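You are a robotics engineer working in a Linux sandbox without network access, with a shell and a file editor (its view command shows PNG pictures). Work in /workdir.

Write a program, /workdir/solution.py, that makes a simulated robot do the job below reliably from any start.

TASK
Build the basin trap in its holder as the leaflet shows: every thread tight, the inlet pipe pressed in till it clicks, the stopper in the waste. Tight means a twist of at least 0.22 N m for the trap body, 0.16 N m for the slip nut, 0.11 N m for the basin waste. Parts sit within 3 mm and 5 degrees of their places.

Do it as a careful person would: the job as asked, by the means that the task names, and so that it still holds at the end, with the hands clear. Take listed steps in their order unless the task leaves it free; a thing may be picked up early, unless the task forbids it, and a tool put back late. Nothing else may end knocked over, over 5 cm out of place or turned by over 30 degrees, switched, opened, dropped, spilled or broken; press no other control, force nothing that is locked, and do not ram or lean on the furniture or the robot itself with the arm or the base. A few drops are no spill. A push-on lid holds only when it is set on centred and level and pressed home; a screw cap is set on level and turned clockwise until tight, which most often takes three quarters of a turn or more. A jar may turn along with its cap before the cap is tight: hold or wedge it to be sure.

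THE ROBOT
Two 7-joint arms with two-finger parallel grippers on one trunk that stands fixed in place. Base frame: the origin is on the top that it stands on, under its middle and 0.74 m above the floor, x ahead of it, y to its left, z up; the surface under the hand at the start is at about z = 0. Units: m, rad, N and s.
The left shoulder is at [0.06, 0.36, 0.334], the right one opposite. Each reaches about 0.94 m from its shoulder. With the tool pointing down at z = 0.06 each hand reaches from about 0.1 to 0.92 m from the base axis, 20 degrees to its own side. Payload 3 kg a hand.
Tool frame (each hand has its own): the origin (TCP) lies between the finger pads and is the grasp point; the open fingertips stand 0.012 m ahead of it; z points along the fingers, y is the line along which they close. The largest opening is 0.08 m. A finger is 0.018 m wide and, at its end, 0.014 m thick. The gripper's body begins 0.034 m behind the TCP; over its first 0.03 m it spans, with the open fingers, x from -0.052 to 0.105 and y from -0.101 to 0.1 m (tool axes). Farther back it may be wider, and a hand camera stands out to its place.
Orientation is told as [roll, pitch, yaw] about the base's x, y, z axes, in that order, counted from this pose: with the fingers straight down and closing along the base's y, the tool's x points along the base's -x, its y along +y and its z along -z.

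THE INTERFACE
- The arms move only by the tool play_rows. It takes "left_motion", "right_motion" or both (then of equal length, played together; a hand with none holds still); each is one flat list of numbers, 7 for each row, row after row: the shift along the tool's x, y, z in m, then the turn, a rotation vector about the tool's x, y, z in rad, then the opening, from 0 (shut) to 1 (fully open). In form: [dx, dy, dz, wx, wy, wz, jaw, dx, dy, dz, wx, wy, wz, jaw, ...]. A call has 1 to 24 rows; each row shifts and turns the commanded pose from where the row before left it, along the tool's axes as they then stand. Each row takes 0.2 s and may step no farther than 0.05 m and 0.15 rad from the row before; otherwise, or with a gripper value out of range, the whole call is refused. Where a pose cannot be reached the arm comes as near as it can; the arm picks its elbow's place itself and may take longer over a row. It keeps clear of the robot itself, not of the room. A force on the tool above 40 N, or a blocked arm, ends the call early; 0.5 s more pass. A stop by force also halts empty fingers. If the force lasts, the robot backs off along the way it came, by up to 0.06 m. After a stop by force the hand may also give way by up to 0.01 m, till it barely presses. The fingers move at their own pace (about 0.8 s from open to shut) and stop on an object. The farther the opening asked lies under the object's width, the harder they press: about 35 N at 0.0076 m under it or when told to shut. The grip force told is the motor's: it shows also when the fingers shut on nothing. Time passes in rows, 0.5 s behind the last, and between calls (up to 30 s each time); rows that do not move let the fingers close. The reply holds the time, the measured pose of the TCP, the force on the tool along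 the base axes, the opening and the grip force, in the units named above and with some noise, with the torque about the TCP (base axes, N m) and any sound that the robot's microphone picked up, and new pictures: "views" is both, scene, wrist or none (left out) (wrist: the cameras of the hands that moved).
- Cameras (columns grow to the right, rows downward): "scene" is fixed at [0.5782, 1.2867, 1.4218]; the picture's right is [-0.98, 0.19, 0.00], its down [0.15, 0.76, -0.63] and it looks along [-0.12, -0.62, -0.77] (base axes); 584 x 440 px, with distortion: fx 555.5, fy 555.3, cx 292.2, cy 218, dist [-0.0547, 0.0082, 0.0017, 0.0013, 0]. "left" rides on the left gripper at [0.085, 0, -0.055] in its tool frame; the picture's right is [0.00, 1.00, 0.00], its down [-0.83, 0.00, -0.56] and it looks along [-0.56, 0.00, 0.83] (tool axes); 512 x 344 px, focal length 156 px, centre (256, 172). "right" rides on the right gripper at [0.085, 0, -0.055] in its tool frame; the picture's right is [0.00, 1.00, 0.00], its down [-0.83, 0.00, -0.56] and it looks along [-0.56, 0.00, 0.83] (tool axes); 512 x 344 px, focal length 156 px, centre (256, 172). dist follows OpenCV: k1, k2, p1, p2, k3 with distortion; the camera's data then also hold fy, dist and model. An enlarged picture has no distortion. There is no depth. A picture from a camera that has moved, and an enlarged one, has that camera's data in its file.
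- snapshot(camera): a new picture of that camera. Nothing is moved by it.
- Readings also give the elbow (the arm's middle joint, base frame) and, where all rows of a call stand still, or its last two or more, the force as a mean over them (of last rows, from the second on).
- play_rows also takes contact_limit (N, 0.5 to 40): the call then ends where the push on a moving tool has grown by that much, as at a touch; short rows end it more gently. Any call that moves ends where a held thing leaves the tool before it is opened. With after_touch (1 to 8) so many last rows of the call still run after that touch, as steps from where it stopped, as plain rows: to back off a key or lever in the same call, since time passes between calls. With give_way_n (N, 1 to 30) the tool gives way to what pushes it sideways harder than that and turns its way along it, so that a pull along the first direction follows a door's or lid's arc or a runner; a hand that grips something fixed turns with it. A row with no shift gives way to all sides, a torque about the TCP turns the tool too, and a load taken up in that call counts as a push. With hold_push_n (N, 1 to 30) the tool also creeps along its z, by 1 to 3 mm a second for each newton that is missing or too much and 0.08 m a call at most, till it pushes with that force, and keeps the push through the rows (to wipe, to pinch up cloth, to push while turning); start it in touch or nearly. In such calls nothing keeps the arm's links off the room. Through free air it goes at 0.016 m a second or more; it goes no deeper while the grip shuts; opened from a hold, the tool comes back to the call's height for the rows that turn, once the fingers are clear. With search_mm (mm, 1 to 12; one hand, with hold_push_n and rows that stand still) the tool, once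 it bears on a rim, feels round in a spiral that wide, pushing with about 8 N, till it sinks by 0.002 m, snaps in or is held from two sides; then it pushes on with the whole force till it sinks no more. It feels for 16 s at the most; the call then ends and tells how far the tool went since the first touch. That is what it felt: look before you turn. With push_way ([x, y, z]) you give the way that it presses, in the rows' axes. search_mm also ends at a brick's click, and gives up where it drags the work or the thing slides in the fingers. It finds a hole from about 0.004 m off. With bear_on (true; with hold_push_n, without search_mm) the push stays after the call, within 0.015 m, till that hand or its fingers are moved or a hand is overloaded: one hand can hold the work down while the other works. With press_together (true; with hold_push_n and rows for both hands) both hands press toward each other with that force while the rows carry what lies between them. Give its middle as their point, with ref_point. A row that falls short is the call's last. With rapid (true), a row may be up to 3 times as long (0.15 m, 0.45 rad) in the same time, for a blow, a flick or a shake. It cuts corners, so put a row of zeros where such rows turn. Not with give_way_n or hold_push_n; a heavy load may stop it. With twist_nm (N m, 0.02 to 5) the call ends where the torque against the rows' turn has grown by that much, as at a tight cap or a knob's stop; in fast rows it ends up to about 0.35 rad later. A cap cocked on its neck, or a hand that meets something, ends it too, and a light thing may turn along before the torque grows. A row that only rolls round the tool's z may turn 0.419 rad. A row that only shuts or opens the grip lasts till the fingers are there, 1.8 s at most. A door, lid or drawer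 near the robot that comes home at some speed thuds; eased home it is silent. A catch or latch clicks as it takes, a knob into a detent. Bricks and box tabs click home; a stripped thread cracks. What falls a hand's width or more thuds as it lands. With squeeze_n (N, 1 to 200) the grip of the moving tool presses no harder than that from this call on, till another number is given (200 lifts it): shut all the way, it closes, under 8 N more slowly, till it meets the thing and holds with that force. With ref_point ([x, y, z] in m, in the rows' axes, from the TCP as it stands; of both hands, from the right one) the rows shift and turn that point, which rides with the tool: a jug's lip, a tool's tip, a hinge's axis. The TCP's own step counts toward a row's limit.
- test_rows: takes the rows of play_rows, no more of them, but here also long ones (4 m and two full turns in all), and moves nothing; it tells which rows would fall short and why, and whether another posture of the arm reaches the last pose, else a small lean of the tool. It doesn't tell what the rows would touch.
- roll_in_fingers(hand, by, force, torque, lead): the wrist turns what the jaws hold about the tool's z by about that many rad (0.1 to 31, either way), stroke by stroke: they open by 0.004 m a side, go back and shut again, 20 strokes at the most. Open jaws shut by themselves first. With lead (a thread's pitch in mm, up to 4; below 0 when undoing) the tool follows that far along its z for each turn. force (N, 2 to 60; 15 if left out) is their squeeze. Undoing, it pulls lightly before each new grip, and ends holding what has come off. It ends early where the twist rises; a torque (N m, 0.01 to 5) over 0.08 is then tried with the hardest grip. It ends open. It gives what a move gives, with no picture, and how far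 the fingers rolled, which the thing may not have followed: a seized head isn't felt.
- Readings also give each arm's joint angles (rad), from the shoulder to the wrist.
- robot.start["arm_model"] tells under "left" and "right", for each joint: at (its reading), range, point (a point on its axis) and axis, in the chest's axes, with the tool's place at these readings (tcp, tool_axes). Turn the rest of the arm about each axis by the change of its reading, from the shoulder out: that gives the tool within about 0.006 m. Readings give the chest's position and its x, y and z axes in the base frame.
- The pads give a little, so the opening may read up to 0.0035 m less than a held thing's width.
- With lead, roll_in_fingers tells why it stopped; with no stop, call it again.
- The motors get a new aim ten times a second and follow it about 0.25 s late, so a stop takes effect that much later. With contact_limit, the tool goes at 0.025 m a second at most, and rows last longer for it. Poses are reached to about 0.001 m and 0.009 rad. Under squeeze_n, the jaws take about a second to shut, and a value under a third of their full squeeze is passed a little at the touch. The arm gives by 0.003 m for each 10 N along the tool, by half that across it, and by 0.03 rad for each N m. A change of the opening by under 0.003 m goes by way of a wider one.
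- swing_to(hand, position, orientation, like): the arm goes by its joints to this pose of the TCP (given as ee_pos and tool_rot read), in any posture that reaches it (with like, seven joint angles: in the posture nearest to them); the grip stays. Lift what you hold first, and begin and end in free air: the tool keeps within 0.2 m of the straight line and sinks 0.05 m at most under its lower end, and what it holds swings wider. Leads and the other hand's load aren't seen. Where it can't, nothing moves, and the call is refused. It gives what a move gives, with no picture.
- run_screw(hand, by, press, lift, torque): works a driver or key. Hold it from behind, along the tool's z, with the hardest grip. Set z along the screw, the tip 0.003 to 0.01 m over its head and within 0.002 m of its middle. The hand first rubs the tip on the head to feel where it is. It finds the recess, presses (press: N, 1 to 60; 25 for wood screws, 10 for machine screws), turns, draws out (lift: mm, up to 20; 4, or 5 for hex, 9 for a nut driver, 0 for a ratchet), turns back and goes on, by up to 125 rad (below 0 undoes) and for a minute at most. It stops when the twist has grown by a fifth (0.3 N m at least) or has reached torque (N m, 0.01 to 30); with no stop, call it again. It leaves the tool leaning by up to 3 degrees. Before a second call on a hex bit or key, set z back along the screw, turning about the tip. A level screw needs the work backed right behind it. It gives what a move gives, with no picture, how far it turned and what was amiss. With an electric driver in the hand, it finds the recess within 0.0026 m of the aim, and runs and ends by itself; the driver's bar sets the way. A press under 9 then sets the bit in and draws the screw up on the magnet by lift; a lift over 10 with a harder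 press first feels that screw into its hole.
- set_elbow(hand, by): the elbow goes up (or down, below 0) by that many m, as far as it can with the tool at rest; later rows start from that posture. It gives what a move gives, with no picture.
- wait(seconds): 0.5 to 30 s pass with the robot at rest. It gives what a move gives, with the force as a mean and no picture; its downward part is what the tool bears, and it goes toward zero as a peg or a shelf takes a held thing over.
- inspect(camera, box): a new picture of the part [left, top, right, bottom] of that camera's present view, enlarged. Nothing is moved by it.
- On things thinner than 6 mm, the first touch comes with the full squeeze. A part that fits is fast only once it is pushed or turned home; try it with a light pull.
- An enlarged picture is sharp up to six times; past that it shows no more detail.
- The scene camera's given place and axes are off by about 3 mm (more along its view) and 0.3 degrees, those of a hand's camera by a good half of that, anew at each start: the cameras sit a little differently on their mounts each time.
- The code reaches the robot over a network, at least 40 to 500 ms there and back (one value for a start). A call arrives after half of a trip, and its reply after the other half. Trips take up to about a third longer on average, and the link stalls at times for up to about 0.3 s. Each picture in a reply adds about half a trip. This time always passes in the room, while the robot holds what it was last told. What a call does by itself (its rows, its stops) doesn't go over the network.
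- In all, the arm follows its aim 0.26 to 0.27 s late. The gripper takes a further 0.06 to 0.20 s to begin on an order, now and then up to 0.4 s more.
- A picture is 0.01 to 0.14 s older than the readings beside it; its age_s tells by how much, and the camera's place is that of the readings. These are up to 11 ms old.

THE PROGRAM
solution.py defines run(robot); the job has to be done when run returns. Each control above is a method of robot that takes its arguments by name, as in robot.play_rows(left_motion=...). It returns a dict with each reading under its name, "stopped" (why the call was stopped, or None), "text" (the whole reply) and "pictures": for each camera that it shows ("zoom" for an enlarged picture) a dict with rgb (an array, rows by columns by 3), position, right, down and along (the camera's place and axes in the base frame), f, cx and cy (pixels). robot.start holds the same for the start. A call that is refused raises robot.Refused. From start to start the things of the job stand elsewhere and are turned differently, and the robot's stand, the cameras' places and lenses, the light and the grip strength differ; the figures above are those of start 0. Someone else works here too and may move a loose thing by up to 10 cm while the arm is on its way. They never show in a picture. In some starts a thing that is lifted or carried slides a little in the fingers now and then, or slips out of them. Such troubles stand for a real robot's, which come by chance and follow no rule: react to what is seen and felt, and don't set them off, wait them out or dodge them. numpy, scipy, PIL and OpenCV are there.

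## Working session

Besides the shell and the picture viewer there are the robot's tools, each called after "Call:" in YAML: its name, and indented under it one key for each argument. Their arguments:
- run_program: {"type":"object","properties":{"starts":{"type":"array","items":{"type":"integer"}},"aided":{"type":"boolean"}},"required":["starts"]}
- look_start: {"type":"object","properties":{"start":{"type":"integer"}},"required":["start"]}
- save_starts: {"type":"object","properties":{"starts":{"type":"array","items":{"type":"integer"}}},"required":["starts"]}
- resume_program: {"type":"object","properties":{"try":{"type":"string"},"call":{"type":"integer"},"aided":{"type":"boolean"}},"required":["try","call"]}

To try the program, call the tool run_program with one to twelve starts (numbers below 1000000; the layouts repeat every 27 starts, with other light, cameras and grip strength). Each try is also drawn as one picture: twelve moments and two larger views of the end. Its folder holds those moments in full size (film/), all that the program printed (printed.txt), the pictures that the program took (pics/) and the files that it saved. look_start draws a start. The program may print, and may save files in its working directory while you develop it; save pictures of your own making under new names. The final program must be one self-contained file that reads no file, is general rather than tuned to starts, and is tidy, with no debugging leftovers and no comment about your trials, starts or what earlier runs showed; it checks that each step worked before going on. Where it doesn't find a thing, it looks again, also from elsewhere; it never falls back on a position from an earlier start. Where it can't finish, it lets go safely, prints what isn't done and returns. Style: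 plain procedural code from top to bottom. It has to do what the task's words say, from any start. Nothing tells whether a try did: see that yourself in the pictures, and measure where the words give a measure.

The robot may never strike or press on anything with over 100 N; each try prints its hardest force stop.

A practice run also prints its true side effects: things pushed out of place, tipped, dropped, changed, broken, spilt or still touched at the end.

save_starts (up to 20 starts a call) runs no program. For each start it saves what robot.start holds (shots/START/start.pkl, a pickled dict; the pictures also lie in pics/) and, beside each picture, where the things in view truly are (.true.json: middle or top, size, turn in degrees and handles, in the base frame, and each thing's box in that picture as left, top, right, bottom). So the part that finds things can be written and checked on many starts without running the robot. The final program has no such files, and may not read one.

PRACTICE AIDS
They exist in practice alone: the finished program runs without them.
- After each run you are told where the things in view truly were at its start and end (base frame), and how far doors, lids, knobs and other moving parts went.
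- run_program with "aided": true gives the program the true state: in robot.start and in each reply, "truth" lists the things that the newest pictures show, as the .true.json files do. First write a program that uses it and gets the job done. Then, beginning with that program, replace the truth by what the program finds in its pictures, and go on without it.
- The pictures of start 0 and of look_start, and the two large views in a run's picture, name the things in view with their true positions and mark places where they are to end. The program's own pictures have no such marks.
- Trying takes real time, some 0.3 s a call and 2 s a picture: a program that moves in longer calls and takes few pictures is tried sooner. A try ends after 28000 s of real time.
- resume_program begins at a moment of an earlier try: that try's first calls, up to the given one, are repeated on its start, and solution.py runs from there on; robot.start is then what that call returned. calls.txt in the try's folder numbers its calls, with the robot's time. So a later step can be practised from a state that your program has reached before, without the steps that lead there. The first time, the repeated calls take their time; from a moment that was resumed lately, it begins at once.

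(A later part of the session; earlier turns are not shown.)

```bash
cd /workdir; wc -l src/*.py; cat src/10_parts.py; cat tmp/probe.txt
```

```text
    22 src/00_head.py
    85 src/10_parts.py
   184 src/20_kin.py
   162 src/30_move.py
    98 src/40_see.py
   312 src/45_fit.py
   233 src/47_find.py
   253 src/50_plan.py
   225 src/60_look.py
   436 src/70_work.py
  2010 total
# ---------------------------------------------------------------- the things of the job

def shape(colour, outline, rims):
    """A turned part: its section as (radius, height) in mm, and which corners of it show as sharp circles.

    From the section follow the tilt at which the part tips over, and the tilts at which it can lie on the table.
    """
    outline = np.array(outline, float) / 1000
    hull = outline[cv2.convexHull(np.float32(outline), returnPoints=False)[:, 0]]
    sides = [side for side in np.roll(hull, -1, 0) - hull if side[1] > 0.012]
    return dict(colour=colour, outline=outline, rims=outline[rims], hull=hull, radius=outline[:, 0].max(),
                height=outline[:, 1].max(), tipping=np.arctan2(outline[1, 0], outline[:, 1].mean()),
                lying=[np.arctan2(rise, out) for out, rise in sides])


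def foot_height(name, axes):
    """How high the middle of a part's foot is when the part rests on the table with these axes."""
    radii, heights = PARTS[name]['hull'].T
    return (radii * np.hypot(*axes[:2, 2]) - heights * axes[2, 2]).max()


PARTS = {
    'trap cup': shape('pale', [(0, 0), (22.5, 0), (22.5, 14), (28.95, 14.2), (29.1, 40.3), (24, 40.3), (25, 52),
                               (21, 52), (20.3, 51), (20.3, 14), (0, 14)], [3, 4, 6, 7]),
    'hair catcher': shape('teal', [(0, 0), (19.85, 0), (20, 52), (17.7, 52), (17.5, 2), (0, 2)], [1, 2, 3]),
    'cup seal': shape('black', [(26.2, 0), (28.85, 0), (29.1, 4), (25.75, 4)], [0, 1, 2, 3]),
    'trap body': shape('pale', [(25, 0), (29.55, 0), (29.5, 12), (26, 12), (26, 60), (24, 62), (18.5, 62), (19, 74),
                                (16.7, 74), (16.3, 60), (22, 60)], [1, 7, 8]),
    'dip pipe': shape('pale', [(13.5, 0), (15.75, 0), (16, 90), (19.4, 90), (19.4, 91.85), (16, 92), (16.05, 110),
                               (13.5, 110)], [1, 4, 6, 7]),
    'neck seal': shape('red', [(17.3, 0), (19.25, 0), (19.55, 6), (16.5, 6)], [0, 1, 2, 3]),
    'slip nut': shape('pale', [(20, 0), (24.7, 0), (24.7, 22.3), (23, 24), (16.65, 24), (16.8, 20.3), (20, 20.3)],
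                      [1, 2, 4, 5]),
    'inlet pipe': shape('pale', [(10.4, 0), (12.55, 0), (13, 15), (16, 15), (16, 32), (25.1, 32.5), (25.1, 48),
                                 (22.15, 48), (21.2, 47), (21.2, 35), (10.45, 35)], [1, 5, 6, 7, 10]),
    'waste washer': shape('blue', [(14.6, 0), (20.05, 0), (20.35, 4), (14.1, 4)], [0, 1, 2, 3]),
    'basin waste': shape('chrome', [(17, 0), (20.15, 0), (20.5, 29), (29.25, 29.1), (29.3, 35.9), (28, 37), (18, 37),
                                    (17, 36)], [1, 3, 4, 6]),
    'waste stopper': shape('black', [(0, 0), (16.5, 0), (16.5, 8), (21.15, 8.3), (21.15, 10.6), (20, 12.4), (7, 12.5),
                                     (7, 26.2), (5, 28.5), (0, 28.5)], [3, 5, 8]),
}
SEALS = ('cup seal', 'neck seal', 'waste washer')
SOFT_SEALS, SQUASHED = SEALS[:2], 0.465
# The rim on which a ring may hang: its height and radius, where a finger presses and how far it wipes outward.
RIMS = {'cup seal': (0.062, 0.024, 0.031, 0.007), 'neck seal': (0.1496, 0.0145, 0.014, 0.007),
        'waste washer': (0.1826, 0.023, 0.027, -0.007)}
# How far from the length of the board the fingers may close on a seal without meeting the rib under it.
ASLANT = {'cup seal': 0.72, 'neck seal': 0.5, 'waste washer': 0.95}
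HEX_FOOT = 0.0222
# The outlet of the trap body: its height, and its pipe and its ring as (from, to, radius) along the body's x.
OUTLET_HEIGHT, OUTLET = 0.0373, np.array([(0.026, 0.0442, 0.0157), (0.0442, 0.056, 0.0194)])
HOLDER_PLATE = (0.0602, 0.05, 0.0095)
HOLDER_HEXAGONS, HOLDER_TOP = (0.0237, 0.0342), 0.02245
BOARD, RIB_TOP = (0.11, 0.038, 0.01), 0.018
LEAFLET_WIDTH, LEAFLET_DEPTH, LEAFLET_HEIGHT, LEAFLET_LEAN = 0.42, 0.195, 0.265, 0.125

TABLE_COLOUR = np.array([52., 73., 97.])
THREAD_PITCH, TURN_TO_TIGHT = 0.0024, np.radians(734)
# Where the second hand holds the inlet pipe, and how far the first can turn the waste above it at a time.
STEADY_HEIGHT, STROKE = 0.155, 1.1


def step(grip, width, squeeze, seat, run=0.0, twist=0.0):
    """A step of the leaflet; lengths are given in mm.

    The part is gripped at a height over its foot, where the fingers read the width.
    Its foot ends at the seat's height; a threaded part is set on higher by its run and turned to the twist (N m).
    """
    return dict(grip=grip / 1000, width=width / 1000, squeeze=squeeze, seat=seat / 1000, rest=(seat + run) / 1000,
                twist=twist)


STEPS = {
    'trap cup': step(36, 56.5, 30, 10),
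    'hair catcher': step(52, 39.1, 20, 23.9),
    'cup seal': step(10.5, 26.6, 10, 50),
    'trap body': step(76, 39, 30, 54, run=4.8, twist=0.31),
    'dip pipe': step(106, 31.5, 25, 39.6),
    'neck seal': step(10.5, 18.2, 10, 131.6),
    'slip nut': step(15, 49.4, 25, 118.1, run=6.3, twist=0.23),
    'inlet pipe': step(40, 49.4, 30, 134.6),
    'waste washer': step(11, 40, 10, 169.5),
    'basin waste': step(36, 57.1, 30, 173, run=5.8, twist=0.16),
    'waste stopper': step(27, 13, 25, 202),
}
start43 start46
```

```bash
cd /workdir; grep -n "^def " src/70_work.py src/50_plan.py src/30_move.py src/60_look.py
```

```text
src/70_work.py:4:def holds(hand):
src/70_work.py:9:def grips_rightly(hand, name):
src/70_work.py:13:def check_grip(hand):
src/70_work.py:21:def take_hold(hand, name, ready=True):
src/70_work.py:37:def let_go(hand, opening):
src/70_work.py:42:def rise_to(hand, height):
src/70_work.py:47:def hover(hand):
src/70_work.py:55:def pick_up(name):
src/70_work.py:90:def set_down(hand):
src/70_work.py:114:def line_up(hand, free, also=()):
src/70_work.py:123:def bring_over_trap(hand, name):
src/70_work.py:143:def insert(hand, name):
src/70_work.py:166:def drop_ring(hand, name):
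src/70_work.py:182:def seat_ring(hand, name):
src/70_work.py:214:def look_at_trap(hand, name):
src/70_work.py:226:def reach_round(hand, name, plan=None):
src/70_work.py:239:def take_off(hand, name):
src/70_work.py:249:def roll(hand, angle, twist):
src/70_work.py:257:def screw_in(hand, name):
src/70_work.py:286:def tighten_waste():
src/70_work.py:320:def put_on(hand, name):
src/70_work.py:334:def secure(hand, name):
src/70_work.py:351:def back_off(name, missing):
src/70_work.py:377:def build_in(name):
src/70_work.py:398:def give_up(hand):
src/70_work.py:410:def begin(robot):
src/70_work.py:422:def run(robot):
src/50_plan.py:4:def obstacles():
src/50_plan.py:24:def trap_top():
src/50_plan.py:28:def free_spots(near):
src/50_plan.py:43:def plan_column(hand, low, rise, axes, opening, skip=(), way=UP, tries=6):
src/50_plan.py:60:def cheapest(plans, what):
src/50_plan.py:66:def nearest_plan(plans, what):
src/50_plan.py:72:def wide_opening(name):
src/50_plan.py:77:def finger_depth(axes):
src/50_plan.py:82:def above_table(place, axes):
src/50_plan.py:87:def placing_axes(name, hold, free=False):
src/50_plan.py:100:def plan_over_trap(hand, name, foot_in_hand, axes):
src/50_plan.py:110:def plan_set_down(hand):
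src/50_plan.py:129:def level_grasps(name):
src/50_plan.py:142:def fallen_grasps(name):
src/50_plan.py:167:def plan_grasp(name):
src/50_plan.py:198:def outlet_cost(grasp, over):
src/50_plan.py:206:def plan_steadying():
src/50_plan.py:228:def make_room(hand, busy):
src/50_plan.py:249:def go_to_start(plan):
src/30_move.py:3:def call(control, **arguments):
src/30_move.py:14:def joints(hand):
src/30_move.py:18:def pose(hand):
src/30_move.py:23:def wrist_turn(hand):
src/30_move.py:29:def play(hand, steps, **options):
src/30_move.py:35:def bar(place, axes):
src/30_move.py:40:def shift(hand, offset, turn=(0, 0, 0), stride=0.03, **options):
src/30_move.py:53:def glide(hand, place, axes=None, **options):
src/30_move.py:60:def set_opening(hand, opening, **options):
src/30_move.py:65:def way_is_free(hand, start, goal, need):
src/30_move.py:76:def stops_between(hand, start, goal):
src/30_move.py:91:def find_way(hand, goal):
src/30_move.py:111:def travel(hand, goal):
src/30_move.py:134:def approach(hand, place, axes, way=UP, touch=6):
src/30_move.py:147:def settle(hand, place, within):
src/30_move.py:156:def push_down(hand, force, rows=6, **options):
src/60_look.py:9:def wide_chart(hand):
src/60_look.py:13:def find_furniture(charts):
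src/60_look.py:29:def find_board(charts):
src/60_look.py:35:def survey():
src/60_look.py:53:def chart_over(spot):
src/60_look.py:72:def find_fallen(chart, name):
src/60_look.py:87:def search(name, near=None, charts=()):
src/60_look.py:106:def calibrate(hand):
src/60_look.py:128:def measure_on_table(hand, name):
src/60_look.py:146:def held_pose(hand):
src/60_look.py:153:def measure_hold(hand, view):
src/60_look.py:170:def measure_mouth(hand, view):
src/60_look.py:184:def measure_on_trap(hand, name):
src/60_look.py:201:def ring_high_side(hand, name, rim, doubt):
```

```bash
cd /workdir; cat src/70_work.py
```

```text
# ---------------------------------------------------------------- the steps

def holds(hand):
    """Whether the shut fingers have something between them."""
    return S['jaw'][hand] == 0 and S['now'][hand + '_opening'] > 0.005


def grips_rightly(hand, name):
    return abs(S['now'][hand + '_opening'] - STEPS[name]['width']) < 0.004


def check_grip(hand):
    if not holds(hand):
        raise Missing('the %s slipped from the fingers' % S['held'])
    if S['ready'] and not grips_rightly(hand, S['held']):
        S['ready'] = False
        raise Trouble('the %s has slid in the fingers' % S['held'])


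def take_hold(hand, name, ready=True):
    """Note how a part that has just been gripped sits in the fingers, and whether it can go on the trap like that."""
    (tcp, tool), thing, part = pose(hand), S['things'][name], PARTS[name]
    foot, axes = tool.T @ (thing['foot'] - tcp), tool.T @ thing['axes']
    squared = turned(np.cross(axes[:, 2], unit(axes[:, 2] * [1, 0, 1])))
    foot, axes = squared @ foot, squared @ axes
    if name in SOFT_SEALS:
        axes = np.column_stack([np.cross([0, 1, 0], axes[:, 2]), [0, SQUASHED, 0], axes[:, 2]])
    S['held'], S['hold'], S['ready'] = name, (foot, axes), ready
    S['fallen'].discard(name)
    heights = np.linspace(min(part['height'] / 2, 0.6 * part['radius']), part['height'], 4)
    balls = [(height * UP, part['radius']) for height in heights]
    balls += [(np.array([0.04, 0, OUTLET_HEIGHT]), 0.025)] * (name == 'trap body')
    S['load'][hand] = [[*(foot + axes @ middle), radius] for middle, radius in balls]


def let_go(hand, opening):
    S['held'], S['load'][hand] = None, ()
    set_opening(hand, opening)


def rise_to(hand, height):
    if pose(hand)[0][2] < height:
        shift(hand, (height - pose(hand)[0][2]) * UP)


def hover(hand):
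    """Bring the empty hand above the trap."""
    above = np.append(S['holder'][:2], trap_top() + 0.04)
    if np.linalg.norm((pose(hand)[0] - above)[:2]) > 0.06:
        go_to_start(nearest_plan(plan_column(hand, above, 0, tool_axes(YAWS), FULL_OPENING), 'the trap'))
    rise_to(hand, above[2])


def pick_up(name):
    """Take a part from the table and lift it; look for it anew if it is no longer where it was."""
    for _ in range(7):
        if name not in S['things']:
            search(name, S['last seen'].get(name))
        if name not in S['things']:
            raise Trouble('the %s is nowhere to be seen' % name)
        thing, S['last seen'][name] = S['things'][name], S['things'][name]['foot']
        plan, planned = plan_grasp(name), dict(thing)
        S['hand'] = hand = plan['hand']
        go_to_start(plan)
        set_opening(hand, plan['opening'])
        if not measure_on_table(hand, name):
            del S['things'][name]
            continue
        moved, turn = thing['foot'] - planned['foot'], thing['axes'].T @ planned['axes']
        if turn[2, 2] < 0.8:
            bar(planned['foot'] + plan['offset'], plan['axes'])
        if (np.linalg.norm(moved) > 0.008 or turn[2, 2] < 0.99 or stands_level(name) != plan['level']
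                or name == 'trap body' and plan['level'] and turn[0, 0] < 0.8):
            continue
        place, above = thing['foot'] + plan['offset'], pose(hand)[0] + moved
        if approach(hand, place, plan['axes'], plan['way']) or np.linalg.norm(pose(hand)[0] - place) < 0.003:
            set_opening(hand, 0, squeeze_n=STEPS[name]['squeeze'])
            if holds(hand) and (plan['aside'] or grips_rightly(hand, name)):
                take_hold(hand, name, not plan['aside'])
                glide(hand, above + 0.01 * UP)
                return check_grip(hand)
            set_opening(hand, plan['opening'])
        bar(place, plan['axes'])
        S['fallen'].add(name)
        glide(hand, above)
    raise Trouble('the %s cannot be gripped' % name)


def set_down(hand):
    """Set the held part on a free spot of the table, and draw the open hand up."""
    name, S['ready'] = S['held'], False
    S['fallen'].add(name)
    line_up(hand, True)
    plan = plan_set_down(hand)
    go_to_start(plan)
    check_grip(hand)
    above = pose(hand)[0]
    line_up(hand, True)
    place = plan['foot'] + (0 if plan['gap'] else 0.004) * UP - plan['axes'] @ S['hold'][0]
    if not approach(hand, place, plan['axes']) and pose(hand)[0][2] > place[2] + 0.015:
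        bar(place, plan['axes'])
        glide(hand, above)
        raise Trouble('the %s is stopped above the table' % name)
    if not plan['gap']:
        push_down(hand, 2)
    thing = held_pose(hand)
    if plan['tilt'] < PARTS[name]['tipping']:
        thing.update(foot=thing['foot'] * [1, 1, 0], axes=turned(bearing(thing['axes'][:, 0]) * UP))
    let_go(hand, plan['opening'])
    rise_to(hand, above[2])


def line_up(hand, free, also=()):
    """Look at the held part and the other points given; gives the nearest tool axes that set it on, and the view."""
    name, thing = S['held'], held_pose(hand)
    view = close_up(hand, np.vstack([cage(name, thing['foot'], thing['axes'], 0.006 if len(also) else 0.02), *also]))
    measure_hold(hand, view)
    choices = placing_axes(name, S['hold'], free)
    return choices[np.argmax(choices[:, :, 1] @ pose(hand)[1][:, 1])], view


def bring_over_trap(hand, name):
    """Carry the held part over the trap and line it up; gives the middle of the trap's top and the tool's axes."""
    if name in ('trap cup', 'trap body'):
        line_up(hand, False)
    free = False
    plans = plan_over_trap(hand, name, S['hold'][0], placing_axes(name, S['hold']))
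    if not plans and name == 'trap body':
        plans, free = plan_over_trap(hand, name, S['hold'][0], placing_axes(name, S['hold'], free=True)), True
    go_to_start(nearest_plan(plans, 'the trap'))
    for attempt in range(4):
        check_grip(hand)
        axes, view = line_up(hand, free, np.append(S['holder'][:2], trap_top()) + 0.03 * heading(YAWS))
        mouth, seen = measure_mouth(hand, view)
        turn = Rot.from_matrix(axes @ pose(hand)[1].T).magnitude()
        if turn < 0.06 and held_pose(hand)['foot'][2] > trap_top() + 0.012 and (seen or attempt > 1):
            break
        glide(hand, mouth + 0.025 * UP - axes @ (S['hold'][0] + [0 if seen else 0.025, 0, 0]), axes)
    return mouth, axes


def insert(hand, name):
    """Set the held part down on the trap, feeling round for the way in if it catches."""
    mouth, axes = bring_over_trap(hand, name)
    place, rest, searches = mouth + 0.002 * UP - axes @ S['hold'][0], STEPS[name]['rest'], 0
    if approach(hand, place, axes):
        settle(hand, place, 0.0007)
    for _ in range(10):
        check_grip(hand)
        height = held_pose(hand)['foot'][2]
        if height > rest + 0.005:
            shift(hand, (rest + 0.003 - height) * UP, stride=0.005, contact_limit=5)
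        push_down(hand, 10 if name == 'inlet pipe' and height < rest + 0.006 else 4)
        reached = held_pose(hand)['foot'][2]
        if reached < rest + (0.004 if not STEPS[name]['twist'] else 0.0028 if searches else 0.0018):
            return check_grip(hand)
        if height - reached < 0.001:
            if searches == 2:
                break
            push_down(hand, 8, search_mm=3)
            searches += 1
    raise Trouble('the %s does not go in' % name)


def drop_ring(hand, name):
    """Let the held ring go just above the trap, as well centred as the arm can."""
    mouth, axes = bring_over_trap(hand, name)
    place = mouth - axes @ S['hold'][0]
    place[2] = max(place[2], mouth[2] + finger_depth(axes)) + 0.0012
    if not approach(hand, place, axes, touch=4):
        if pose(hand)[0][2] > place[2] + 0.005:
            raise Trouble('the %s is stopped above the trap' % name)
        place[2] = max(place[2], pose(hand)[0][2] + 0.0015)
    settle(hand, place, 0.0004)
    check_grip(hand)
    let_go(hand, 2 * PARTS[name]['radius'] + 0.004)
    set_opening(hand, wide_opening(name))
    S['things'][name].update(foot=np.append(mouth[:2], STEPS[name]['seat']), axes=np.eye(3))


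def seat_ring(hand, name):
    """See that a ring is down; one that hangs on the rim is pressed level and wiped off it with shut fingers.

    A steep one would slide off under the press, so it is first stroked level from its low side.
    """
    height, _, press_at, wipe = RIMS[name]
    rim = np.append(S['things'][name]['foot'][:2], height)
    for attempt in range(5):
        hover(hand)
        glide(hand, np.append(rim[:2], trap_top() + 0.04), tool_axes(tool_angles(pose(hand)[1])[2]))
        hanging = ring_high_side(hand, name, rim, 0.08 - 0.03 * attempt)
        if hanging is None:
            return
        side, tilt = hanging
        place = rim + press_at * side + (FINGERTIP + 0.009) * UP
        axes, skip = tool_axes(bearing(side) + np.array([0, np.pi])), S['built'] + ['holder', 'outlet']
        plan = nearest_plan(plan_column(hand, place, trap_top() + 0.04 - place[2], axes, 0, skip), 'the rim')
        set_opening(hand, 0, squeeze_n=10)
        go_to_start(plan)
        if tilt > 0.5 and name in SOFT_SEALS:
            stroke = (press_at + 0.02) * side
            shift(hand, -stroke)
            shift(hand, (trap_top() + FINGERTIP + 0.007 - pose(hand)[0][2]) * UP, contact_limit=3)
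            shift(hand, stroke, stride=0.004, contact_limit=5)
        approach(hand, place, plan['axes'], touch=3)
        push_down(hand, 2)
        play(hand, [[*(plan['axes'].T @ side * wipe / 10), 0, 0, 0]] * 10, hold_push_n=2)
        hover(hand)
        set_opening(hand, 0.06)
    raise Trouble('the %s hangs on the rim' % name)


def look_at_trap(hand, name):
    """Draw the open hand up and tell how far above its seat a part stands."""
    hover(hand)
    height = measure_on_trap(hand, name)
    if height is None:
        shift(hand, 0 * UP, np.copysign(0.9, wrist_turn(hand)) * UP)
        height = measure_on_trap(hand, name)
    if height is None:
        raise Missing('the %s is not on the trap' % name)
    return height


def reach_round(hand, name, plan=None):
    """Bring the open fingers down round a part that stands on the trap."""
    thing, grip = S['things'][name], STEPS[name]['grip']
    if plan is None:
        plan = nearest_plan(plan_over_trap(hand, name, grip * UP, tool_axes(YAWS)), 'the trap')
        make_room(hand, plan['track'])
    travel(hand, inverse(hand, np.append(thing['foot'][:2], trap_top() + 0.04), plan['axes'], plan['track'][0])[0][0])
    set_opening(hand, wide_opening(name))
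    look_at_trap(hand, name)
    if not approach(hand, thing['foot'] + grip * thing['axes'][:, 2], plan['axes']):
        raise Trouble('the fingers do not get round the ' + name)


def take_off(hand, name):
    """Grip the part that the fingers are round; if a light pull lifts it off the trap, it is held as if picked up."""
    thing = S['things'][name]
    set_opening(hand, 0, squeeze_n=STEPS[name]['squeeze'])
    if holds(hand) and not shift(hand, 0.008 * UP, stride=0.002, contact_limit=2)['stopped']:
        thing['foot'] = pose(hand)[0] - STEPS[name]['grip'] * thing['axes'][:, 2]
        S['built'].remove(name)
        take_hold(hand, name)


def roll(hand, angle, twist):
    """Turn what the fingers are round, following its thread; gives how far they rolled and what stopped them."""
    reply = call('roll_in_fingers', hand=hand, by=angle, force=25, torque=twist,
                 lead=float(np.sign(angle)) * THREAD_PITCH * 1000)
    S['jaw'][hand] = min(reply[hand + '_opening'] / FULL_OPENING, 1)
    return reply.get('fingers rolled', 0), reply['stopped']


def screw_in(hand, name):
    """Turn a part that stands on its thread till it is tight; one that binds early is taken off to be set on anew."""
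    step, rolled, tight = STEPS[name], 0, False
    if not S['held']:
        reach_round(hand, name)
    S['held'], S['load'][hand] = None, ()
    axis, run = pose(hand)[0][:2], 2 * np.pi * (step['rest'] - step['seat']) / THREAD_PITCH
    while not tight and rolled < (run + 1 if name == 'basin waste' else 2 * run):
        angle, stopped = roll(hand, run / 2 if rolled else 1.5, step['twist'])
        rolled, tight = rolled + max(angle, 1), 'torque asked' in str(stopped)
        if stopped and not tight:
            raise Trouble('the %s cannot be turned on: %s' % (name, stopped))
        if abs(joints(hand)[2]) > 0.5:
            call('set_elbow', hand=hand, by=0.2)
        yaw = tool_angles(pose(hand)[1])[2] + (0 if tight else wrist_turn(hand))
        glide(hand, np.append(axis, pose(hand)[0][2]), tool_axes(yaw))
    set_opening(hand, wide_opening(name))
    if not tight and name == 'basin waste':
        rise_to(hand, trap_top() + 0.04)
        hand, tight = tighten_waste(), True
    if not tight:
        raise Trouble('the %s does not come tight' % name)
    if look_at_trap(hand, name) > (0.0045 if rolled > 0.7 * run and name != 'basin waste' else 0.003):
        reach_round(hand, name)
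        roll(hand, -rolled - 3, 1.0)
        take_off(hand, name)
        raise Trouble('the %s does not run down its thread' % name)


def tighten_waste():
    """The inlet pipe would turn along, so one hand holds it from the side while the other tightens the waste."""
    plan = plan_steadying()
    side, hand, helper = plan['side'], plan['turn']['hand'], plan['side']['hand']
    S['hand'], tight = hand, False
    go_to_start(side)
    set_opening(helper, side['opening'])
    back, inward = pose(helper)[0], side['axes'][:, 2]
    try:
        if not approach(helper, forward(helper, side['track'][0])[0][0], side['axes'], -inward):
            raise Trouble('the %s hand does not get round the inlet pipe' % helper)
        set_opening(helper, 0, squeeze_n=25)
        if abs(S['now'][helper + '_opening'] - STEPS['dip pipe']['width']) > 0.004:
            raise Trouble('the %s hand has not got the inlet pipe' % helper)
        reach_round(hand, 'basin waste', plan['turn'])
        place = pose(hand)[0]
        for _ in range(20):
            glide(hand, place, turned(STROKE / 2 * UP) @ plan['turn']['axes'])
            set_opening(hand, 0, squeeze_n=25)
            reply = play(hand, [[0, 0, 0, 0, 0, STROKE / 22]] * 22, twist_nm=STEPS['basin waste']['twist'])
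            tight = reply['stopped'] and 'torque grew' in reply['stopped']
            set_opening(hand, STEPS['basin waste']['width'] + 0.012)
            if tight:
                break
    finally:
        set_opening(hand, FULL_OPENING)
        rise_to(hand, trap_top() + 0.04)
        set_opening(helper, side['opening'])
        glide(helper, back)
    if not tight:
        raise Trouble('the basin waste does not come tight')
    return hand


def put_on(hand, name):
    """Bring the held part to the trap; the inlet pipe is pressed till it clicks, a threaded part stays in the hand."""
    S['sounds'] = ''
    (drop_ring if name in SEALS else insert)(hand, name)
    for force in (10, 16, 22):
        if name == 'inlet pipe' and 'snap' not in S['sounds']:
            push_down(hand, force, rows=10)
    if S['held']:
        held_pose(hand)
        if not STEPS[name]['twist'] or pose(hand)[1][2, 2] > -0.999:
            let_go(hand, wide_opening(name))
    S['built'].append(name)


def secure(hand, name):
    """Check a part that is on the trap and do what it still needs; one that is not down is taken off again."""
    step = STEPS[name]
    if name in SEALS:
        return seat_ring(hand, name)
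    if not S['held']:
        home = look_at_trap(hand, name) < step['rest'] - step['seat'] + 0.003
        if name == 'inlet pipe':
            home = 'snap' in S['sounds']
        if not home or step['twist'] and name in S['fallen']:
            reach_round(hand, name)
            take_off(hand, name)
            raise Trouble('the %s is not home' % name)
    if step['twist']:
        screw_in(hand, name)


def back_off(name, missing):
    """After a mishap, draw the hand up with what it still holds, and note where the part may be.

    One that was lost over the trap, or last seen there and nowhere since, is looked for on the trap.
    """
    hand, socket = S['hand'], np.append(S['holder'][:2], 0)
    slipped = S['held'] and (missing or not holds(hand))
    if slipped:
        S['held'], S['last seen'][name] = None, held_pose(hand)['foot'] * [1, 1, 0]
    over_trap = name in S['last seen'] and np.linalg.norm(S['last seen'][name] - socket) < 0.02
    if over_trap and (slipped or name not in S['things']):
        S['things'][name], missing = dict(foot=socket + STEPS[name]['rest'] * UP, axes=np.eye(3)), False
        S['built'].append(name)
        S['fallen'].add(name)
    if not S['held']:
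        let_go(hand, max(wide_opening(name), S['now'][hand + '_opening']))
    if np.linalg.norm((pose(hand)[0] - socket)[:2]) < 0.06:
        rise_to(hand, trap_top() + (0.03 + STEPS[name]['grip'] if S['held'] else 0.04))
    if missing and name in S['built']:
        S['built'].remove(name)
        S['last seen'][name] = socket
    if not S['held'] and name not in S['built']:
        S['things'].pop(name, None)
        S['fallen'].add(name)


def build_in(name):
    """Do one step of the leaflet, going on from wherever a mishap leaves it."""
    S['barred'] = []
    for _ in range(12):
        try:
            if name not in S['built']:
                if not S['held']:
                    pick_up(name)
                if not S['ready']:
                    set_down(S['hand'])
                    continue
                put_on(S['hand'], name)
            secure(S['hand'], name)
            S['things'][name]['foot'][2] = STEPS[name]['seat']
            return
        except Trouble as trouble:
            print('Trying again:', trouble)
            back_off(name, isinstance(trouble, Missing))
    raise Trouble('the %s could not be built in' % name)


def give_up(hand):
    """Let go of a part that is still held: on a free spot, or failing that on whatever lies under it."""
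    try:
        set_down(hand)
    except (Trouble, S['robot'].Refused) as trouble:
        print('Letting go where the hand is:', trouble)
        if holds(hand):
            S['held'], height = None, held_pose(hand)['foot'][2]
            shift(hand, -height * UP, contact_limit=4)
        let_go(hand, FULL_OPENING)


def begin(robot):
    S.clear()
    S.update(robot=robot, now=robot.start, sounds='', random=np.random.default_rng(0), hand='right', held=None,
             arm={hand: load_arm(robot.start, hand) for hand in HANDS}, jaw=dict.fromkeys(HANDS, 1.0),
             load=dict.fromkeys(HANDS, ()), lens={}, balance={}, socket={}, solids={}, things={}, built=[],
             fallen=set(), barred=[], ready=False, holder=None, board=None, table=None)
    S['mount error'], S['last seen'] = dict.fromkeys(HANDS, np.zeros(6)), {}
    for hand in HANDS:
        view, (tcp, axes) = view_of(hand, robot.start['pictures'][hand]), pose(hand)
        S['lens'][hand] = dict(view, place=axes.T @ (view['place'] - tcp), axes=axes.T @ view['axes'])


def run(robot):
    begin(robot)
    to_do = list(STEPS)
    try:
        survey()
        for hand in HANDS:
            calibrate(hand)
        while to_do:
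            build_in(to_do[0])
            print('Done:', to_do.pop(0))
    except (Trouble, robot.Refused) as trouble:
        print('Stopped: %s. Not done: %s.' % (trouble, ', '.join(to_do)))
        if S['held']:
            give_up(S['hand'])
    rise_to(S['hand'], pose(S['hand'])[0][2] + 0.06)
```

```bash
cd /workdir; cat src/30_move.py; sed -n 195,253p src/50_plan.py; cat harness.py
```

```text
# ---------------------------------------------------------------- moving

def call(control, **arguments):
    """Use a control of the robot and keep its readings."""
    reply = getattr(S['robot'], control)(**arguments)
    if 'left_ee_pos' in reply:
        S['now'] = reply
    S['sounds'] += str(reply.get('heard', ''))
    if S['held'] and 'left the tool' in str(reply.get('stopped')):
        raise Missing('the %s slipped from the fingers' % S['held'])
    return reply


def joints(hand):
    return np.array(S['now'][hand + '_joint angles'])


def pose(hand):
    roll, pitch, yaw = S['now'][hand + '_tool_rot']
    return np.array(S['now'][hand + '_ee_pos']), tool_axes(yaw, pitch, roll)


def wrist_turn(hand):
    """The turn about the vertical that brings the last joint of a hand that points down to mid-range."""
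    arm, q = S['arm'][hand], joints(hand)
    return (arm['range'][6].mean() - q[6]) * (forward(hand, q)[2][0, 6] @ arm['axes'][6])[2]


def play(hand, steps, **options):
    """Play rows of six numbers with the grip as last told."""
    rows = [float(value) for step in steps for value in (*step, S['jaw'][hand])]
    return call('play_rows', **{hand + '_motion': rows}, **options)


def bar(place, axes):
    """Keep the plans of this step away from a pose that the robot would not take."""
    S['barred'].append(place + HAND_BALLS[:, :3] @ axes.T)


def shift(hand, offset, turn=(0, 0, 0), stride=0.03, **options):
    """Shift and turn the tool in a straight line; both are given along the base axes."""
    axes, offset = pose(hand)[1], np.array(offset, float)
    turn = axes.T @ turn
    count = int(max(1, np.ceil(np.linalg.norm(offset) / stride), np.ceil(np.linalg.norm(turn) / 0.14)))
    steps = [[*((axes @ turned(turn * i / count)).T @ offset / count), *(turn / count)] for i in range(count)]
    for first in range(0, count, 24):
        reply = play(hand, steps[first:first + 24], **options)
        if reply['stopped']:
            break
    return reply


def glide(hand, place, axes=None, **options):
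    """Go to a pose in a straight line."""
    here, now = pose(hand)
    turn = np.zeros(3) if axes is None else Rot.from_matrix(axes @ now.T).as_rotvec()
    return shift(hand, place - here, turn, **options)


def set_opening(hand, opening, **options):
    S['jaw'][hand] = float(np.clip(opening / FULL_OPENING, 0, 1))
    return play(hand, np.zeros((2, 6)), **options)


def way_is_free(hand, start, goal, need):
    """Whether the straight way by the joints keeps the gap needed, or near its ends as much as they have."""
    count = int(np.abs(goal - start).max() / 0.04) + 3
    way = np.linspace(start, goal, count)
    gap = clearance(hand, way, S['now'][hand + '_opening'], S['load'][hand])
    tcp = forward(hand, way)[0]
    least = np.minimum(gap[0] + 0.15 * np.linalg.norm(tcp - tcp[0], axis=1),
                       gap[-1] + 0.15 * np.linalg.norm(tcp - tcp[-1], axis=1)) - 0.003
    return (gap >= np.minimum(need, least)).all() and tcp[:, 2].min() > min(tcp[0, 2], tcp[-1, 2]) - 0.02


def stops_between(hand, start, goal):
    """Random raised postures near the straight way, and folded ones all round; the shortest detours first."""
    random = S['random']
    near = start + random.uniform(-0.1, 1.1, (150, 1)) * (goal - start) + random.normal(size=(150, 7)) * 0.15
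    tcp, tool = forward(hand, near)[:2]
    tcp += random.normal(size=tcp.shape) * 0.06
    tcp[:, 2] = np.maximum(tcp[:, 2], random.uniform(0.2, 0.48, len(tcp)))
    folded = start + random.uniform(-0.2, 1.2, (150, 1)) * (goal - start)
    folded[:, 1:6] = random.uniform([-1.4, -0.5, 1.5, -0.4, -0.4], [0.3, 0.5, 2.8, 0.4, 0.4], (150, 5))
    folded[:, 5] += np.pi - folded[:, 1] - folded[:, 3]
    limits = S['arm'][hand]['range']
    stops = np.clip(np.vstack([inverse(hand, tcp, tool, near)[0], folded]), limits[:, 0] + 0.1, limits[:, 1] - 0.1)
    return stops[np.argsort(np.linalg.norm(stops - start, axis=1) + np.linalg.norm(stops - goal, axis=1))]


def find_way(hand, goal):
    """Postures that lead to the goal through free air, found by growing ways from both ends till they meet."""
    start = joints(hand)
    for need in (0.035, 0.02, 0.008):
        if way_is_free(hand, start, goal, need):
            return [goal]
        stops, trees = stops_between(hand, start, goal), ([[start]], [[goal]])
        for stop in stops[clearance(hand, stops, S['now'][hand + '_opening'], S['load'][hand]) > need]:
            links = []
            for tree in trees:
                nearest = tree[:1] + sorted(tree[1:], key=lambda way: np.linalg.norm(way[-1] - stop))[:2]
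                link = next((way for way in nearest if way_is_free(hand, way[-1], stop, need)), None)
                if link:
                    tree.append(link + [stop])
                    links.append(link)
            if len(links) == 2:
                return links[0][1:] + [stop] + links[1][::-1]
    return None


def travel(hand, goal):
    """Bring the arm into a posture, in swings short enough to keep to the planned way."""
    free = clearance(hand, goal, S['now'][hand + '_opening'], S['load'][hand])[0] > -0.002
    way = find_way(hand, goal) if free else None
    if way is None:
        bar(*(one[0] for one in forward(hand, goal)[:2]))
        raise Trouble('no free way for the %s arm' % hand)
    for stop in way:
        start = joints(hand)
        count = int(np.ceil(max(np.abs(stop - start)[:6].max() / 0.6, abs(stop[6] - start[6]) / 1.5, 1e-3)))
        for q in np.linspace(start, stop, count + 1)[1:]:
            tcp, tool = forward(hand, q)[:2]
            try:
                reply = call('swing_to', hand=hand, position=tcp[0].tolist(),
                             orientation=tool_angles(tool[0]).tolist(), like=q.tolist())
            except S['robot'].Refused as refusal:
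                bar(tcp[0], tool[0])
                raise Trouble('the %s arm cannot swing there: %s' % (hand, refusal))
            if reply['stopped']:
                raise Trouble('the %s arm was stopped: %s' % (hand, reply['stopped']))
    call('wait', seconds=0.5)


def approach(hand, place, axes, way=UP, touch=6):
    """Come up to a pose from the side that way points to, in stages and stopping at a touch; tells if it got there."""
    for distance in (0.02, 0.007, 0):
        if (pose(hand)[0] - place) @ way > distance + 0.003 or distance == 0:
            reply = glide(hand, place + distance * way, axes, contact_limit=touch)
            if 'out of reach' in reply['text'] and np.linalg.norm(pose(hand)[0] - place - distance * way) > 0.003:
                bar(place, axes)
                return False
            if reply['stopped']:
                return False
    return True


def settle(hand, place, within):
    """Bob over a place till the arm, which lands a little differently each time, stands that near to it."""
    for slack in np.linspace(1, 3, 25):
        here, axes = pose(hand)
        if np.linalg.norm((place - here)[:2]) < within * slack and abs(place[2] - here[2]) < 0.001 * slack:
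            break
        play(hand, [[*(axes.T @ offset), 0, 0, 0] for offset in (0.002 * UP, 0.6 * (place - here) - 0.002 * UP)])


def push_down(hand, force, rows=6, **options):
    """Let the tool creep down till it pushes with a force."""
    way = -pose(hand)[1][2]
    if way[2] < 0.999:
        options['push_way'] = way.tolist()
    return play(hand, np.zeros((rows, 6)), hold_push_n=force, **options)

    return cheapest(plans, 'the ' + name)


def outlet_cost(grasp, over):
    """What speaks against a grasp of the trap body: an outlet out of sight, or an awkward turn to set it on."""
    outlet = grasp['axes'].T @ S['things']['trap body']['axes']
    wanted = placing_axes('trap body', (None, outlet))[0]
    costs = [plan['cost'] for plan in over if plan['axes'][:, 1] @ wanted[:, 1] > 0.99]
    return 2 * (outlet[0, 0] - 0.3) ** 2 + min(costs + [over[0]['cost'] + 5]) - over[0]['cost']


def plan_steadying():
    """A way for one hand to hold the inlet pipe from the side, with one for the other to turn the waste above it."""
    inlet, inward = S['things']['inlet pipe']['foot'], heading(YAWS)
    level = np.stack([np.tile(-UP, (len(YAWS), 1)), np.cross(UP, inward), inward], -1) @ turned([0, 0.07, 0])
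    neck = np.append(inlet[:2], STEADY_HEIGHT) - 0.003 * inward
    flange = np.append(inlet[:2], STEPS['basin waste']['seat'] + STEPS['basin waste']['grip'])
    swing = np.outer([-0.5, 0, 0.5], np.eye(7)[6]) * STROKE
    pairs = []
    for hand in HANDS:
        helper = other_hand(hand)
        turns = plan_column(hand, flange, 0.04, tool_axes(YAWS), FULL_OPENING, S['built'])
        for side in plan_column(helper, neck, 0.07, level, 0.06, S['built'], -level[:, :, 2], tries=16)[:40]:
            theirs, radii = robot_balls(helper, side['track'][0], 0.04)
            for turn in [one for one in turns if (one['index'] - side['index']) % (len(YAWS) // 2) == 0][:4]:
                low, high = turn['track'][0] + swing, turn['track'][-1] + swing
                gaps = np.array([ball_gap(*robot_balls(hand, q, FULL_OPENING), theirs[0], radii).min()
                                 for q in (low, high)]) - [0.012, ARM_GAP + 0.004]
                cost = side['cost'] + awkwardness(hand, low).max() + 1500 * (np.maximum(0.025 - gaps, 0) ** 2).sum()
                pairs += [dict(cost=cost, side=side, turn=turn)] * int(gaps.min() > 0)
    return cheapest(pairs, 'the inlet pipe from the side')


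def make_room(hand, busy):
    """Have the other arm wait where it is clear of this hand's arm in the busy postures, and best on its way there."""
    other = other_hand(hand)
    parks = np.array([joints(other)] + [[swing, lift, 0, bend, 0, np.pi - lift - bend, -0.8]
                                        for swing in np.linspace(-2.7, 2.7, 28)
                                        for lift, bend in ((-0.1, 2.15), (-0.5, 2.4), (-0.9, 2.5), (-0.9, 2.2))])
    gap, gap_on_way = (
        ball_gap(*robot_balls(other, parks, FULL_OPENING), middles.reshape(-1, 3), np.tile(radii, len(middles)))
        for middles, radii in (robot_balls(hand, q, FULL_OPENING)
                               for q in (np.vstack([joints(hand), busy]), np.linspace(joints(hand), busy[0], 6))))
    room = np.array([clearance(other, q, FULL_OPENING, alone=True) for q in np.linspace(parks, parks[0], 6)[:-2]])
    distance = np.abs(parks - parks[0])[:, :6].max(1)
    cost = (200 * (np.maximum(0.08 - np.array([gap, gap_on_way]), 0) ** 2).sum(0)
            + 2000 * np.maximum(0.03 - room[0], 0) ** 2 - 15 * np.minimum(room.min(0), 0)
            + 100 * ((gap < ARM_GAP + 0.004) | (room[0] < 0.002))
            + 0.04 * distance + 0.1 * (distance > 0) + 0.3 * np.maximum(parks[:, 0], 0))
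    for best in np.argsort(cost)[:6]:
        if best == 0 or find_way(other, parks[best]):
            return travel(other, parks[best]) if best else None


def go_to_start(plan):
    """Bring a plan's hand to the far end of its way, with the other arm clear of it."""
    make_room(plan['hand'], plan.get('busy', plan['track'][::-1]))
    travel(plan['hand'], plan['track'][-1])


# ======== dev harness
import pickle, time, os, traceback, json
np.set_printoptions(suppress=True, precision=4, linewidth=220)
H = dict(n=0, log=open('log.txt', 'w'), truth={}, views=[], pics=0)
def log(*a):
    H['log'].write(' '.join(str(x) for x in a) + '\n'); H['log'].flush()
_call = call
def call(control, **k):
    t0 = time.process_time()
    if S['now']['time'] - H.setdefault('t0', S['now']['time']) > (1550 if H['t0'] < 5 else 600): raise RuntimeError('dev time guard')
    try:
        r = _call(control, **k)
    except Missing as e:
        H['n'] += 1; r = S['now']; log(H['n'], 't=%.1f' % r['time'], control, 'SLIP', S['held'], r[S['hand'] + '_ee_pos'], r.get('heard')); raise
    except S['robot'].Refused as e:
        log(H['n'], control, 'REFUSED', e, k); raise
    H['n'] += 1
    hand = k.get('hand') or k.get('camera') or ('left' if 'left_motion' in k else 'right' if 'right_motion' in k else S['hand'])
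    brief = {a: (round(v, 3) if isinstance(v, float) else v) for a, v in k.items() if a not in ('left_motion', 'right_motion', 'position', 'orientation', 'like', 'hand', 'camera', 'push_way')}
    m = k.get(hand + '_motion')
    extra = ''
    if m: m = np.reshape(m, (-1, 7)); extra = 'x%d d=%s w=%.2f jaw=%.3f' % (len(m), np.round(m[:, :3].sum(0) * 1000, 1), m[:, 5].sum(), m[-1, 6] * .08)
    if r.get('pictures'): H['pics'] += len(r['pictures']); extra += ' pic#%d' % H['pics']
    if 'left_ee_pos' in r:
        extra += ' -> %s op=%.4f F=%s' % (np.array(r[hand + '_ee_pos']), r[hand + '_opening'], r[hand + '_ft_force'])
    log(H['n'], 't=%.1f' % r.get('time', -1), control, hand[0], brief or '', extra, ('STOP ' + r['stopped']) if r.get('stopped') else '', ('HEARD %s' % r['heard']) if r.get('heard') else '', ('rolled %s' % r['fingers rolled']) if 'fingers rolled' in r else '')
    if 'search_mm' in k or control == 'roll_in_fingers': log('   TEXT', ' | '.join(l for l in r['text'].split('\n') if not l.startswith(('left_', 'right_', 'chest', 'time')))[:400])
    for o in truth_items(r): H['truth'][o['name']] = o
    return r
def truth_items(r):
    t = r.get('truth') or []
    if isinstance(t, dict): t = t.get('things') or [o for v in t.values() for o in (v['things'] if isinstance(v, dict) else v)]
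    return [o for o in t if isinstance(o, dict) and 'name' in o]
def true_foot(name):
    o = H['truth'].get(name)
    if not o or 'centre' not in o or 'foot_top_z' not in o: return None
    return np.array([*o['centre'][:2], o['foot_top_z'][0]]) - (name == 'trap body') * 0.0135 * heading(np.radians(o['yaw']))
def versus(name, foot):
    t = true_foot(name)
    return '' if t is None else 'err_mm=%s' % np.round((foot - t) * 1000, 1)
def traced(fname, after):
    f = globals()[fname]
    def g(*a, **k):
        r = f(*a, **k); after(r, *a, **k); return r
    globals()[fname] = g
def after_fit(r, views, name, foot, axes, spread, *a, **k):
    if len(spread) > 2 and not H.get('quiet'): log('   fit', name, 'q=%.2f' % r[3], 'foot', r[0], 'moved', np.round((r[0] - foot) * 1000, 1), 'tilt=%.3f' % np.hypot(*r[1][:2, 2]), versus(name, r[0]), np.round(r[2] * 1000, 1) if name == 'holder' else '')
traced('fit', after_fit)
def quieted(fname):
    f = globals()[fname]
    def g(*a, **k):
        was = H.get('quiet'); H['quiet'] = True; r = f(*a, **k); H['quiet'] = was; return r
    globals()[fname] = g
quieted('fit_fallen'); quieted('fit_or_seek')
traced('fit_or_seek', lambda r, v, name, guesses, reach, spread, *a, **k: after_fit(r, [v], name, *guesses[0], spread))
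_shift = shift
def shift(hand, offset, turn=(0, 0, 0), *a, **k):
    p, ax = pose(hand); r = _shift(hand, offset, turn, *a, **k); p2, ax2 = pose(hand)
    e, w = np.linalg.norm(p2 - p - offset), Rot.from_matrix(ax2 @ (turned(np.array(turn, float)) @ ax).T).magnitude()
    if not r['stopped'] and (e > 0.004 or w > 0.04): log('   SHORT %.4f %.3f' % (e, w), np.round(joints(hand), 2), ' | '.join(l for l in r['text'].split('\n') if not l.startswith(('left_', 'right_', 'chest', 'time')))[:300])
    return r
traced('fit_fallen', lambda r, v, name, *a: log('   fallen', name, 'q=%.2f' % r[2], 'mid', r[0] + r[1][:, 2] * PARTS[name]['height'] / 2, 'axis', np.round(r[1][:, 2], 2), 'TRUE', {k: v for k, v in H['truth'].get(name, {}).items() if k not in ('name', 'box')}))
traced('plan_set_down', lambda p, hand: log('   setdown', p['foot'], 'tilt=%.2f cost=%.2f' % (p['tilt'], p['cost']), 'angles', tool_angles(p['axes'])))
traced('best_turn', lambda r, v, name, *a: log('   turn', name, 'q=%.2f' % r, 'yaw=%.1f' % np.degrees(bearing(S['things'][name]['axes'][:, 0])), 'true', H['truth'].get(name, {}).get('yaw')))
traced('ring_high_side', lambda r, *a: log('   ring', r and r[0], r and r[1]))
traced('measure_on_trap', lambda r, *a: log('   on_trap', a[1], r))
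traced('plan_grasp', lambda p, name: log('   grasp', name, p['hand'], 'cost=%.2f' % p['cost'], 'angles', tool_angles(p['axes']), 'q', np.round(p['track'][0], 2)))
traced('find_parts', lambda r, c, names: [log('   found', n, S['things'][n]['foot'], versus(n, S['things'][n]['foot'])) if n in S['things'] else log('   NOT found', n, true_foot(n)) for n in names])
traced('find_furniture', lambda r, c: log('   furniture', r, S['holder'], S['board'], S['table'], S['balance']))
def keep_view(r, hand, points):
    H['views'].append((H['n'], dict(r, rgb=r['rgb'].astype(np.uint8), readings={k: v for k, v in r['readings'].items() if k not in ('pictures', 'text')}), dump()))
traced('close_up', keep_view)
def dump():
    import copy
    return copy.deepcopy({k: v for k, v in S.items() if k not in ('robot', 'now', 'lens', 'arm')})
def save(tag):
    pickle.dump(dict(dump(), lens=S['lens'], arm=S['arm'], n=H['n']), open('state_%d_%s.pkl' % (H['n'], tag.replace(' ', '_')), 'wb'))
for _f in ('build_in', 'put_on', 'secure', 'tighten_waste'):
    def wrap_f(fname=_f, f=globals()[_f]):
        def g(*a):
            log('==', fname, *a); save(fname + '_' + (a[-1] if a else '')); return f(*a)
        globals()[fname] = g
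    wrap_f()
def yaws():
    return {k.split()[-1]: H['truth'][k].get('yaw') for k in ('trap cup', 'trap body', 'slip nut', 'inlet pipe', 'basin waste') if k in H['truth']}
traced('close_up', lambda r, *a: 'trap body' in S['built'] and log('   yaws', yaws()))
def probe(hand):
    if not os.getcwd().endswith(tuple(open('/workdir/tmp/probe.txt').read().split())): return
    set_opening(hand, 0, squeeze_n=60); y0 = tool_angles(pose(hand)[1])[2]; out = []
    for i in range(12):
        r = _play(hand, [[0, 0, 0, 0, 0, 0.015 * (i > 0)]] + [[0] * 6] * 4)
        out.append('%.3f:%.2f' % (wrap(y0 - tool_angles(pose(hand)[1])[2]), r[hand + '_torque'][2]))
        if abs(r[hand + '_torque'][2]) > 0.6: break
    log('PROBE', ' '.join(out)); set_opening(hand, S['now'][hand + '_opening'] + 0.012)
_play = play
def play(hand, steps, **k):
    r = _play(hand, steps, **k)
    if 'twist_nm' in k and 'torque grew' in str(r['stopped']): log('PROBE at stop', r[hand + '_torque']); probe(hand)
    return r
traced('roll', lambda r, hand, *a: 'torque asked' in str(r[1]) and probe(hand))
_print = print
def print(*a):
    log('PRINT', *a)
    if a[0] != 'Done:': _print('[%d]' % H['n'], *a)
_run = run
def run(robot):
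    try:
        path = open('/workdir/tmp/resume.txt').read().strip()
        if os.path.exists('/workdir/tmp/exp.py'):
            for o in truth_items(robot.start): H['truth'][o['name']] = o
            exec(open('/workdir/tmp/exp.py').read(), globals()); experiment(robot, path)
        elif not path:
            for o in truth_items(robot.start): H['truth'][o['name']] = o
            _run(robot)
        else:
            S.clear(); S.update(pickle.load(open('/workdir/' + path, 'rb'))); H['n'] = S.pop('n'); S.update(robot=robot, now=robot.start); S.setdefault('fallen', set()); S.setdefault('ready', True)
            if 'left_ee_pos' not in robot.start: call('wait', seconds=0.5)
            if 'tighten_waste' in path: tighten_waste(); look_at_trap(S['hand'], 'basin waste')
            names = list(STEPS); tag = path.rsplit('/', 1)[1][:-4]
            first = max([i for i, n in enumerate(names) if tag.endswith(n.replace(' ', '_'))] or [10])
            for n in names[first:]: build_in(n); print('Done:', n)
            rise_to(S['hand'], pose(S['hand'])[0][2] + 0.06)
    except Exception:
        log(traceback.format_exc()); _print(traceback.format_exc()[-600:])
    pickle.dump(dict(views=H['views'], arm=S['arm'], lens=S['lens']), open('views.pkl', 'wb'))
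    _print('calls', H['n'], 'time', S['now']['time'])
```

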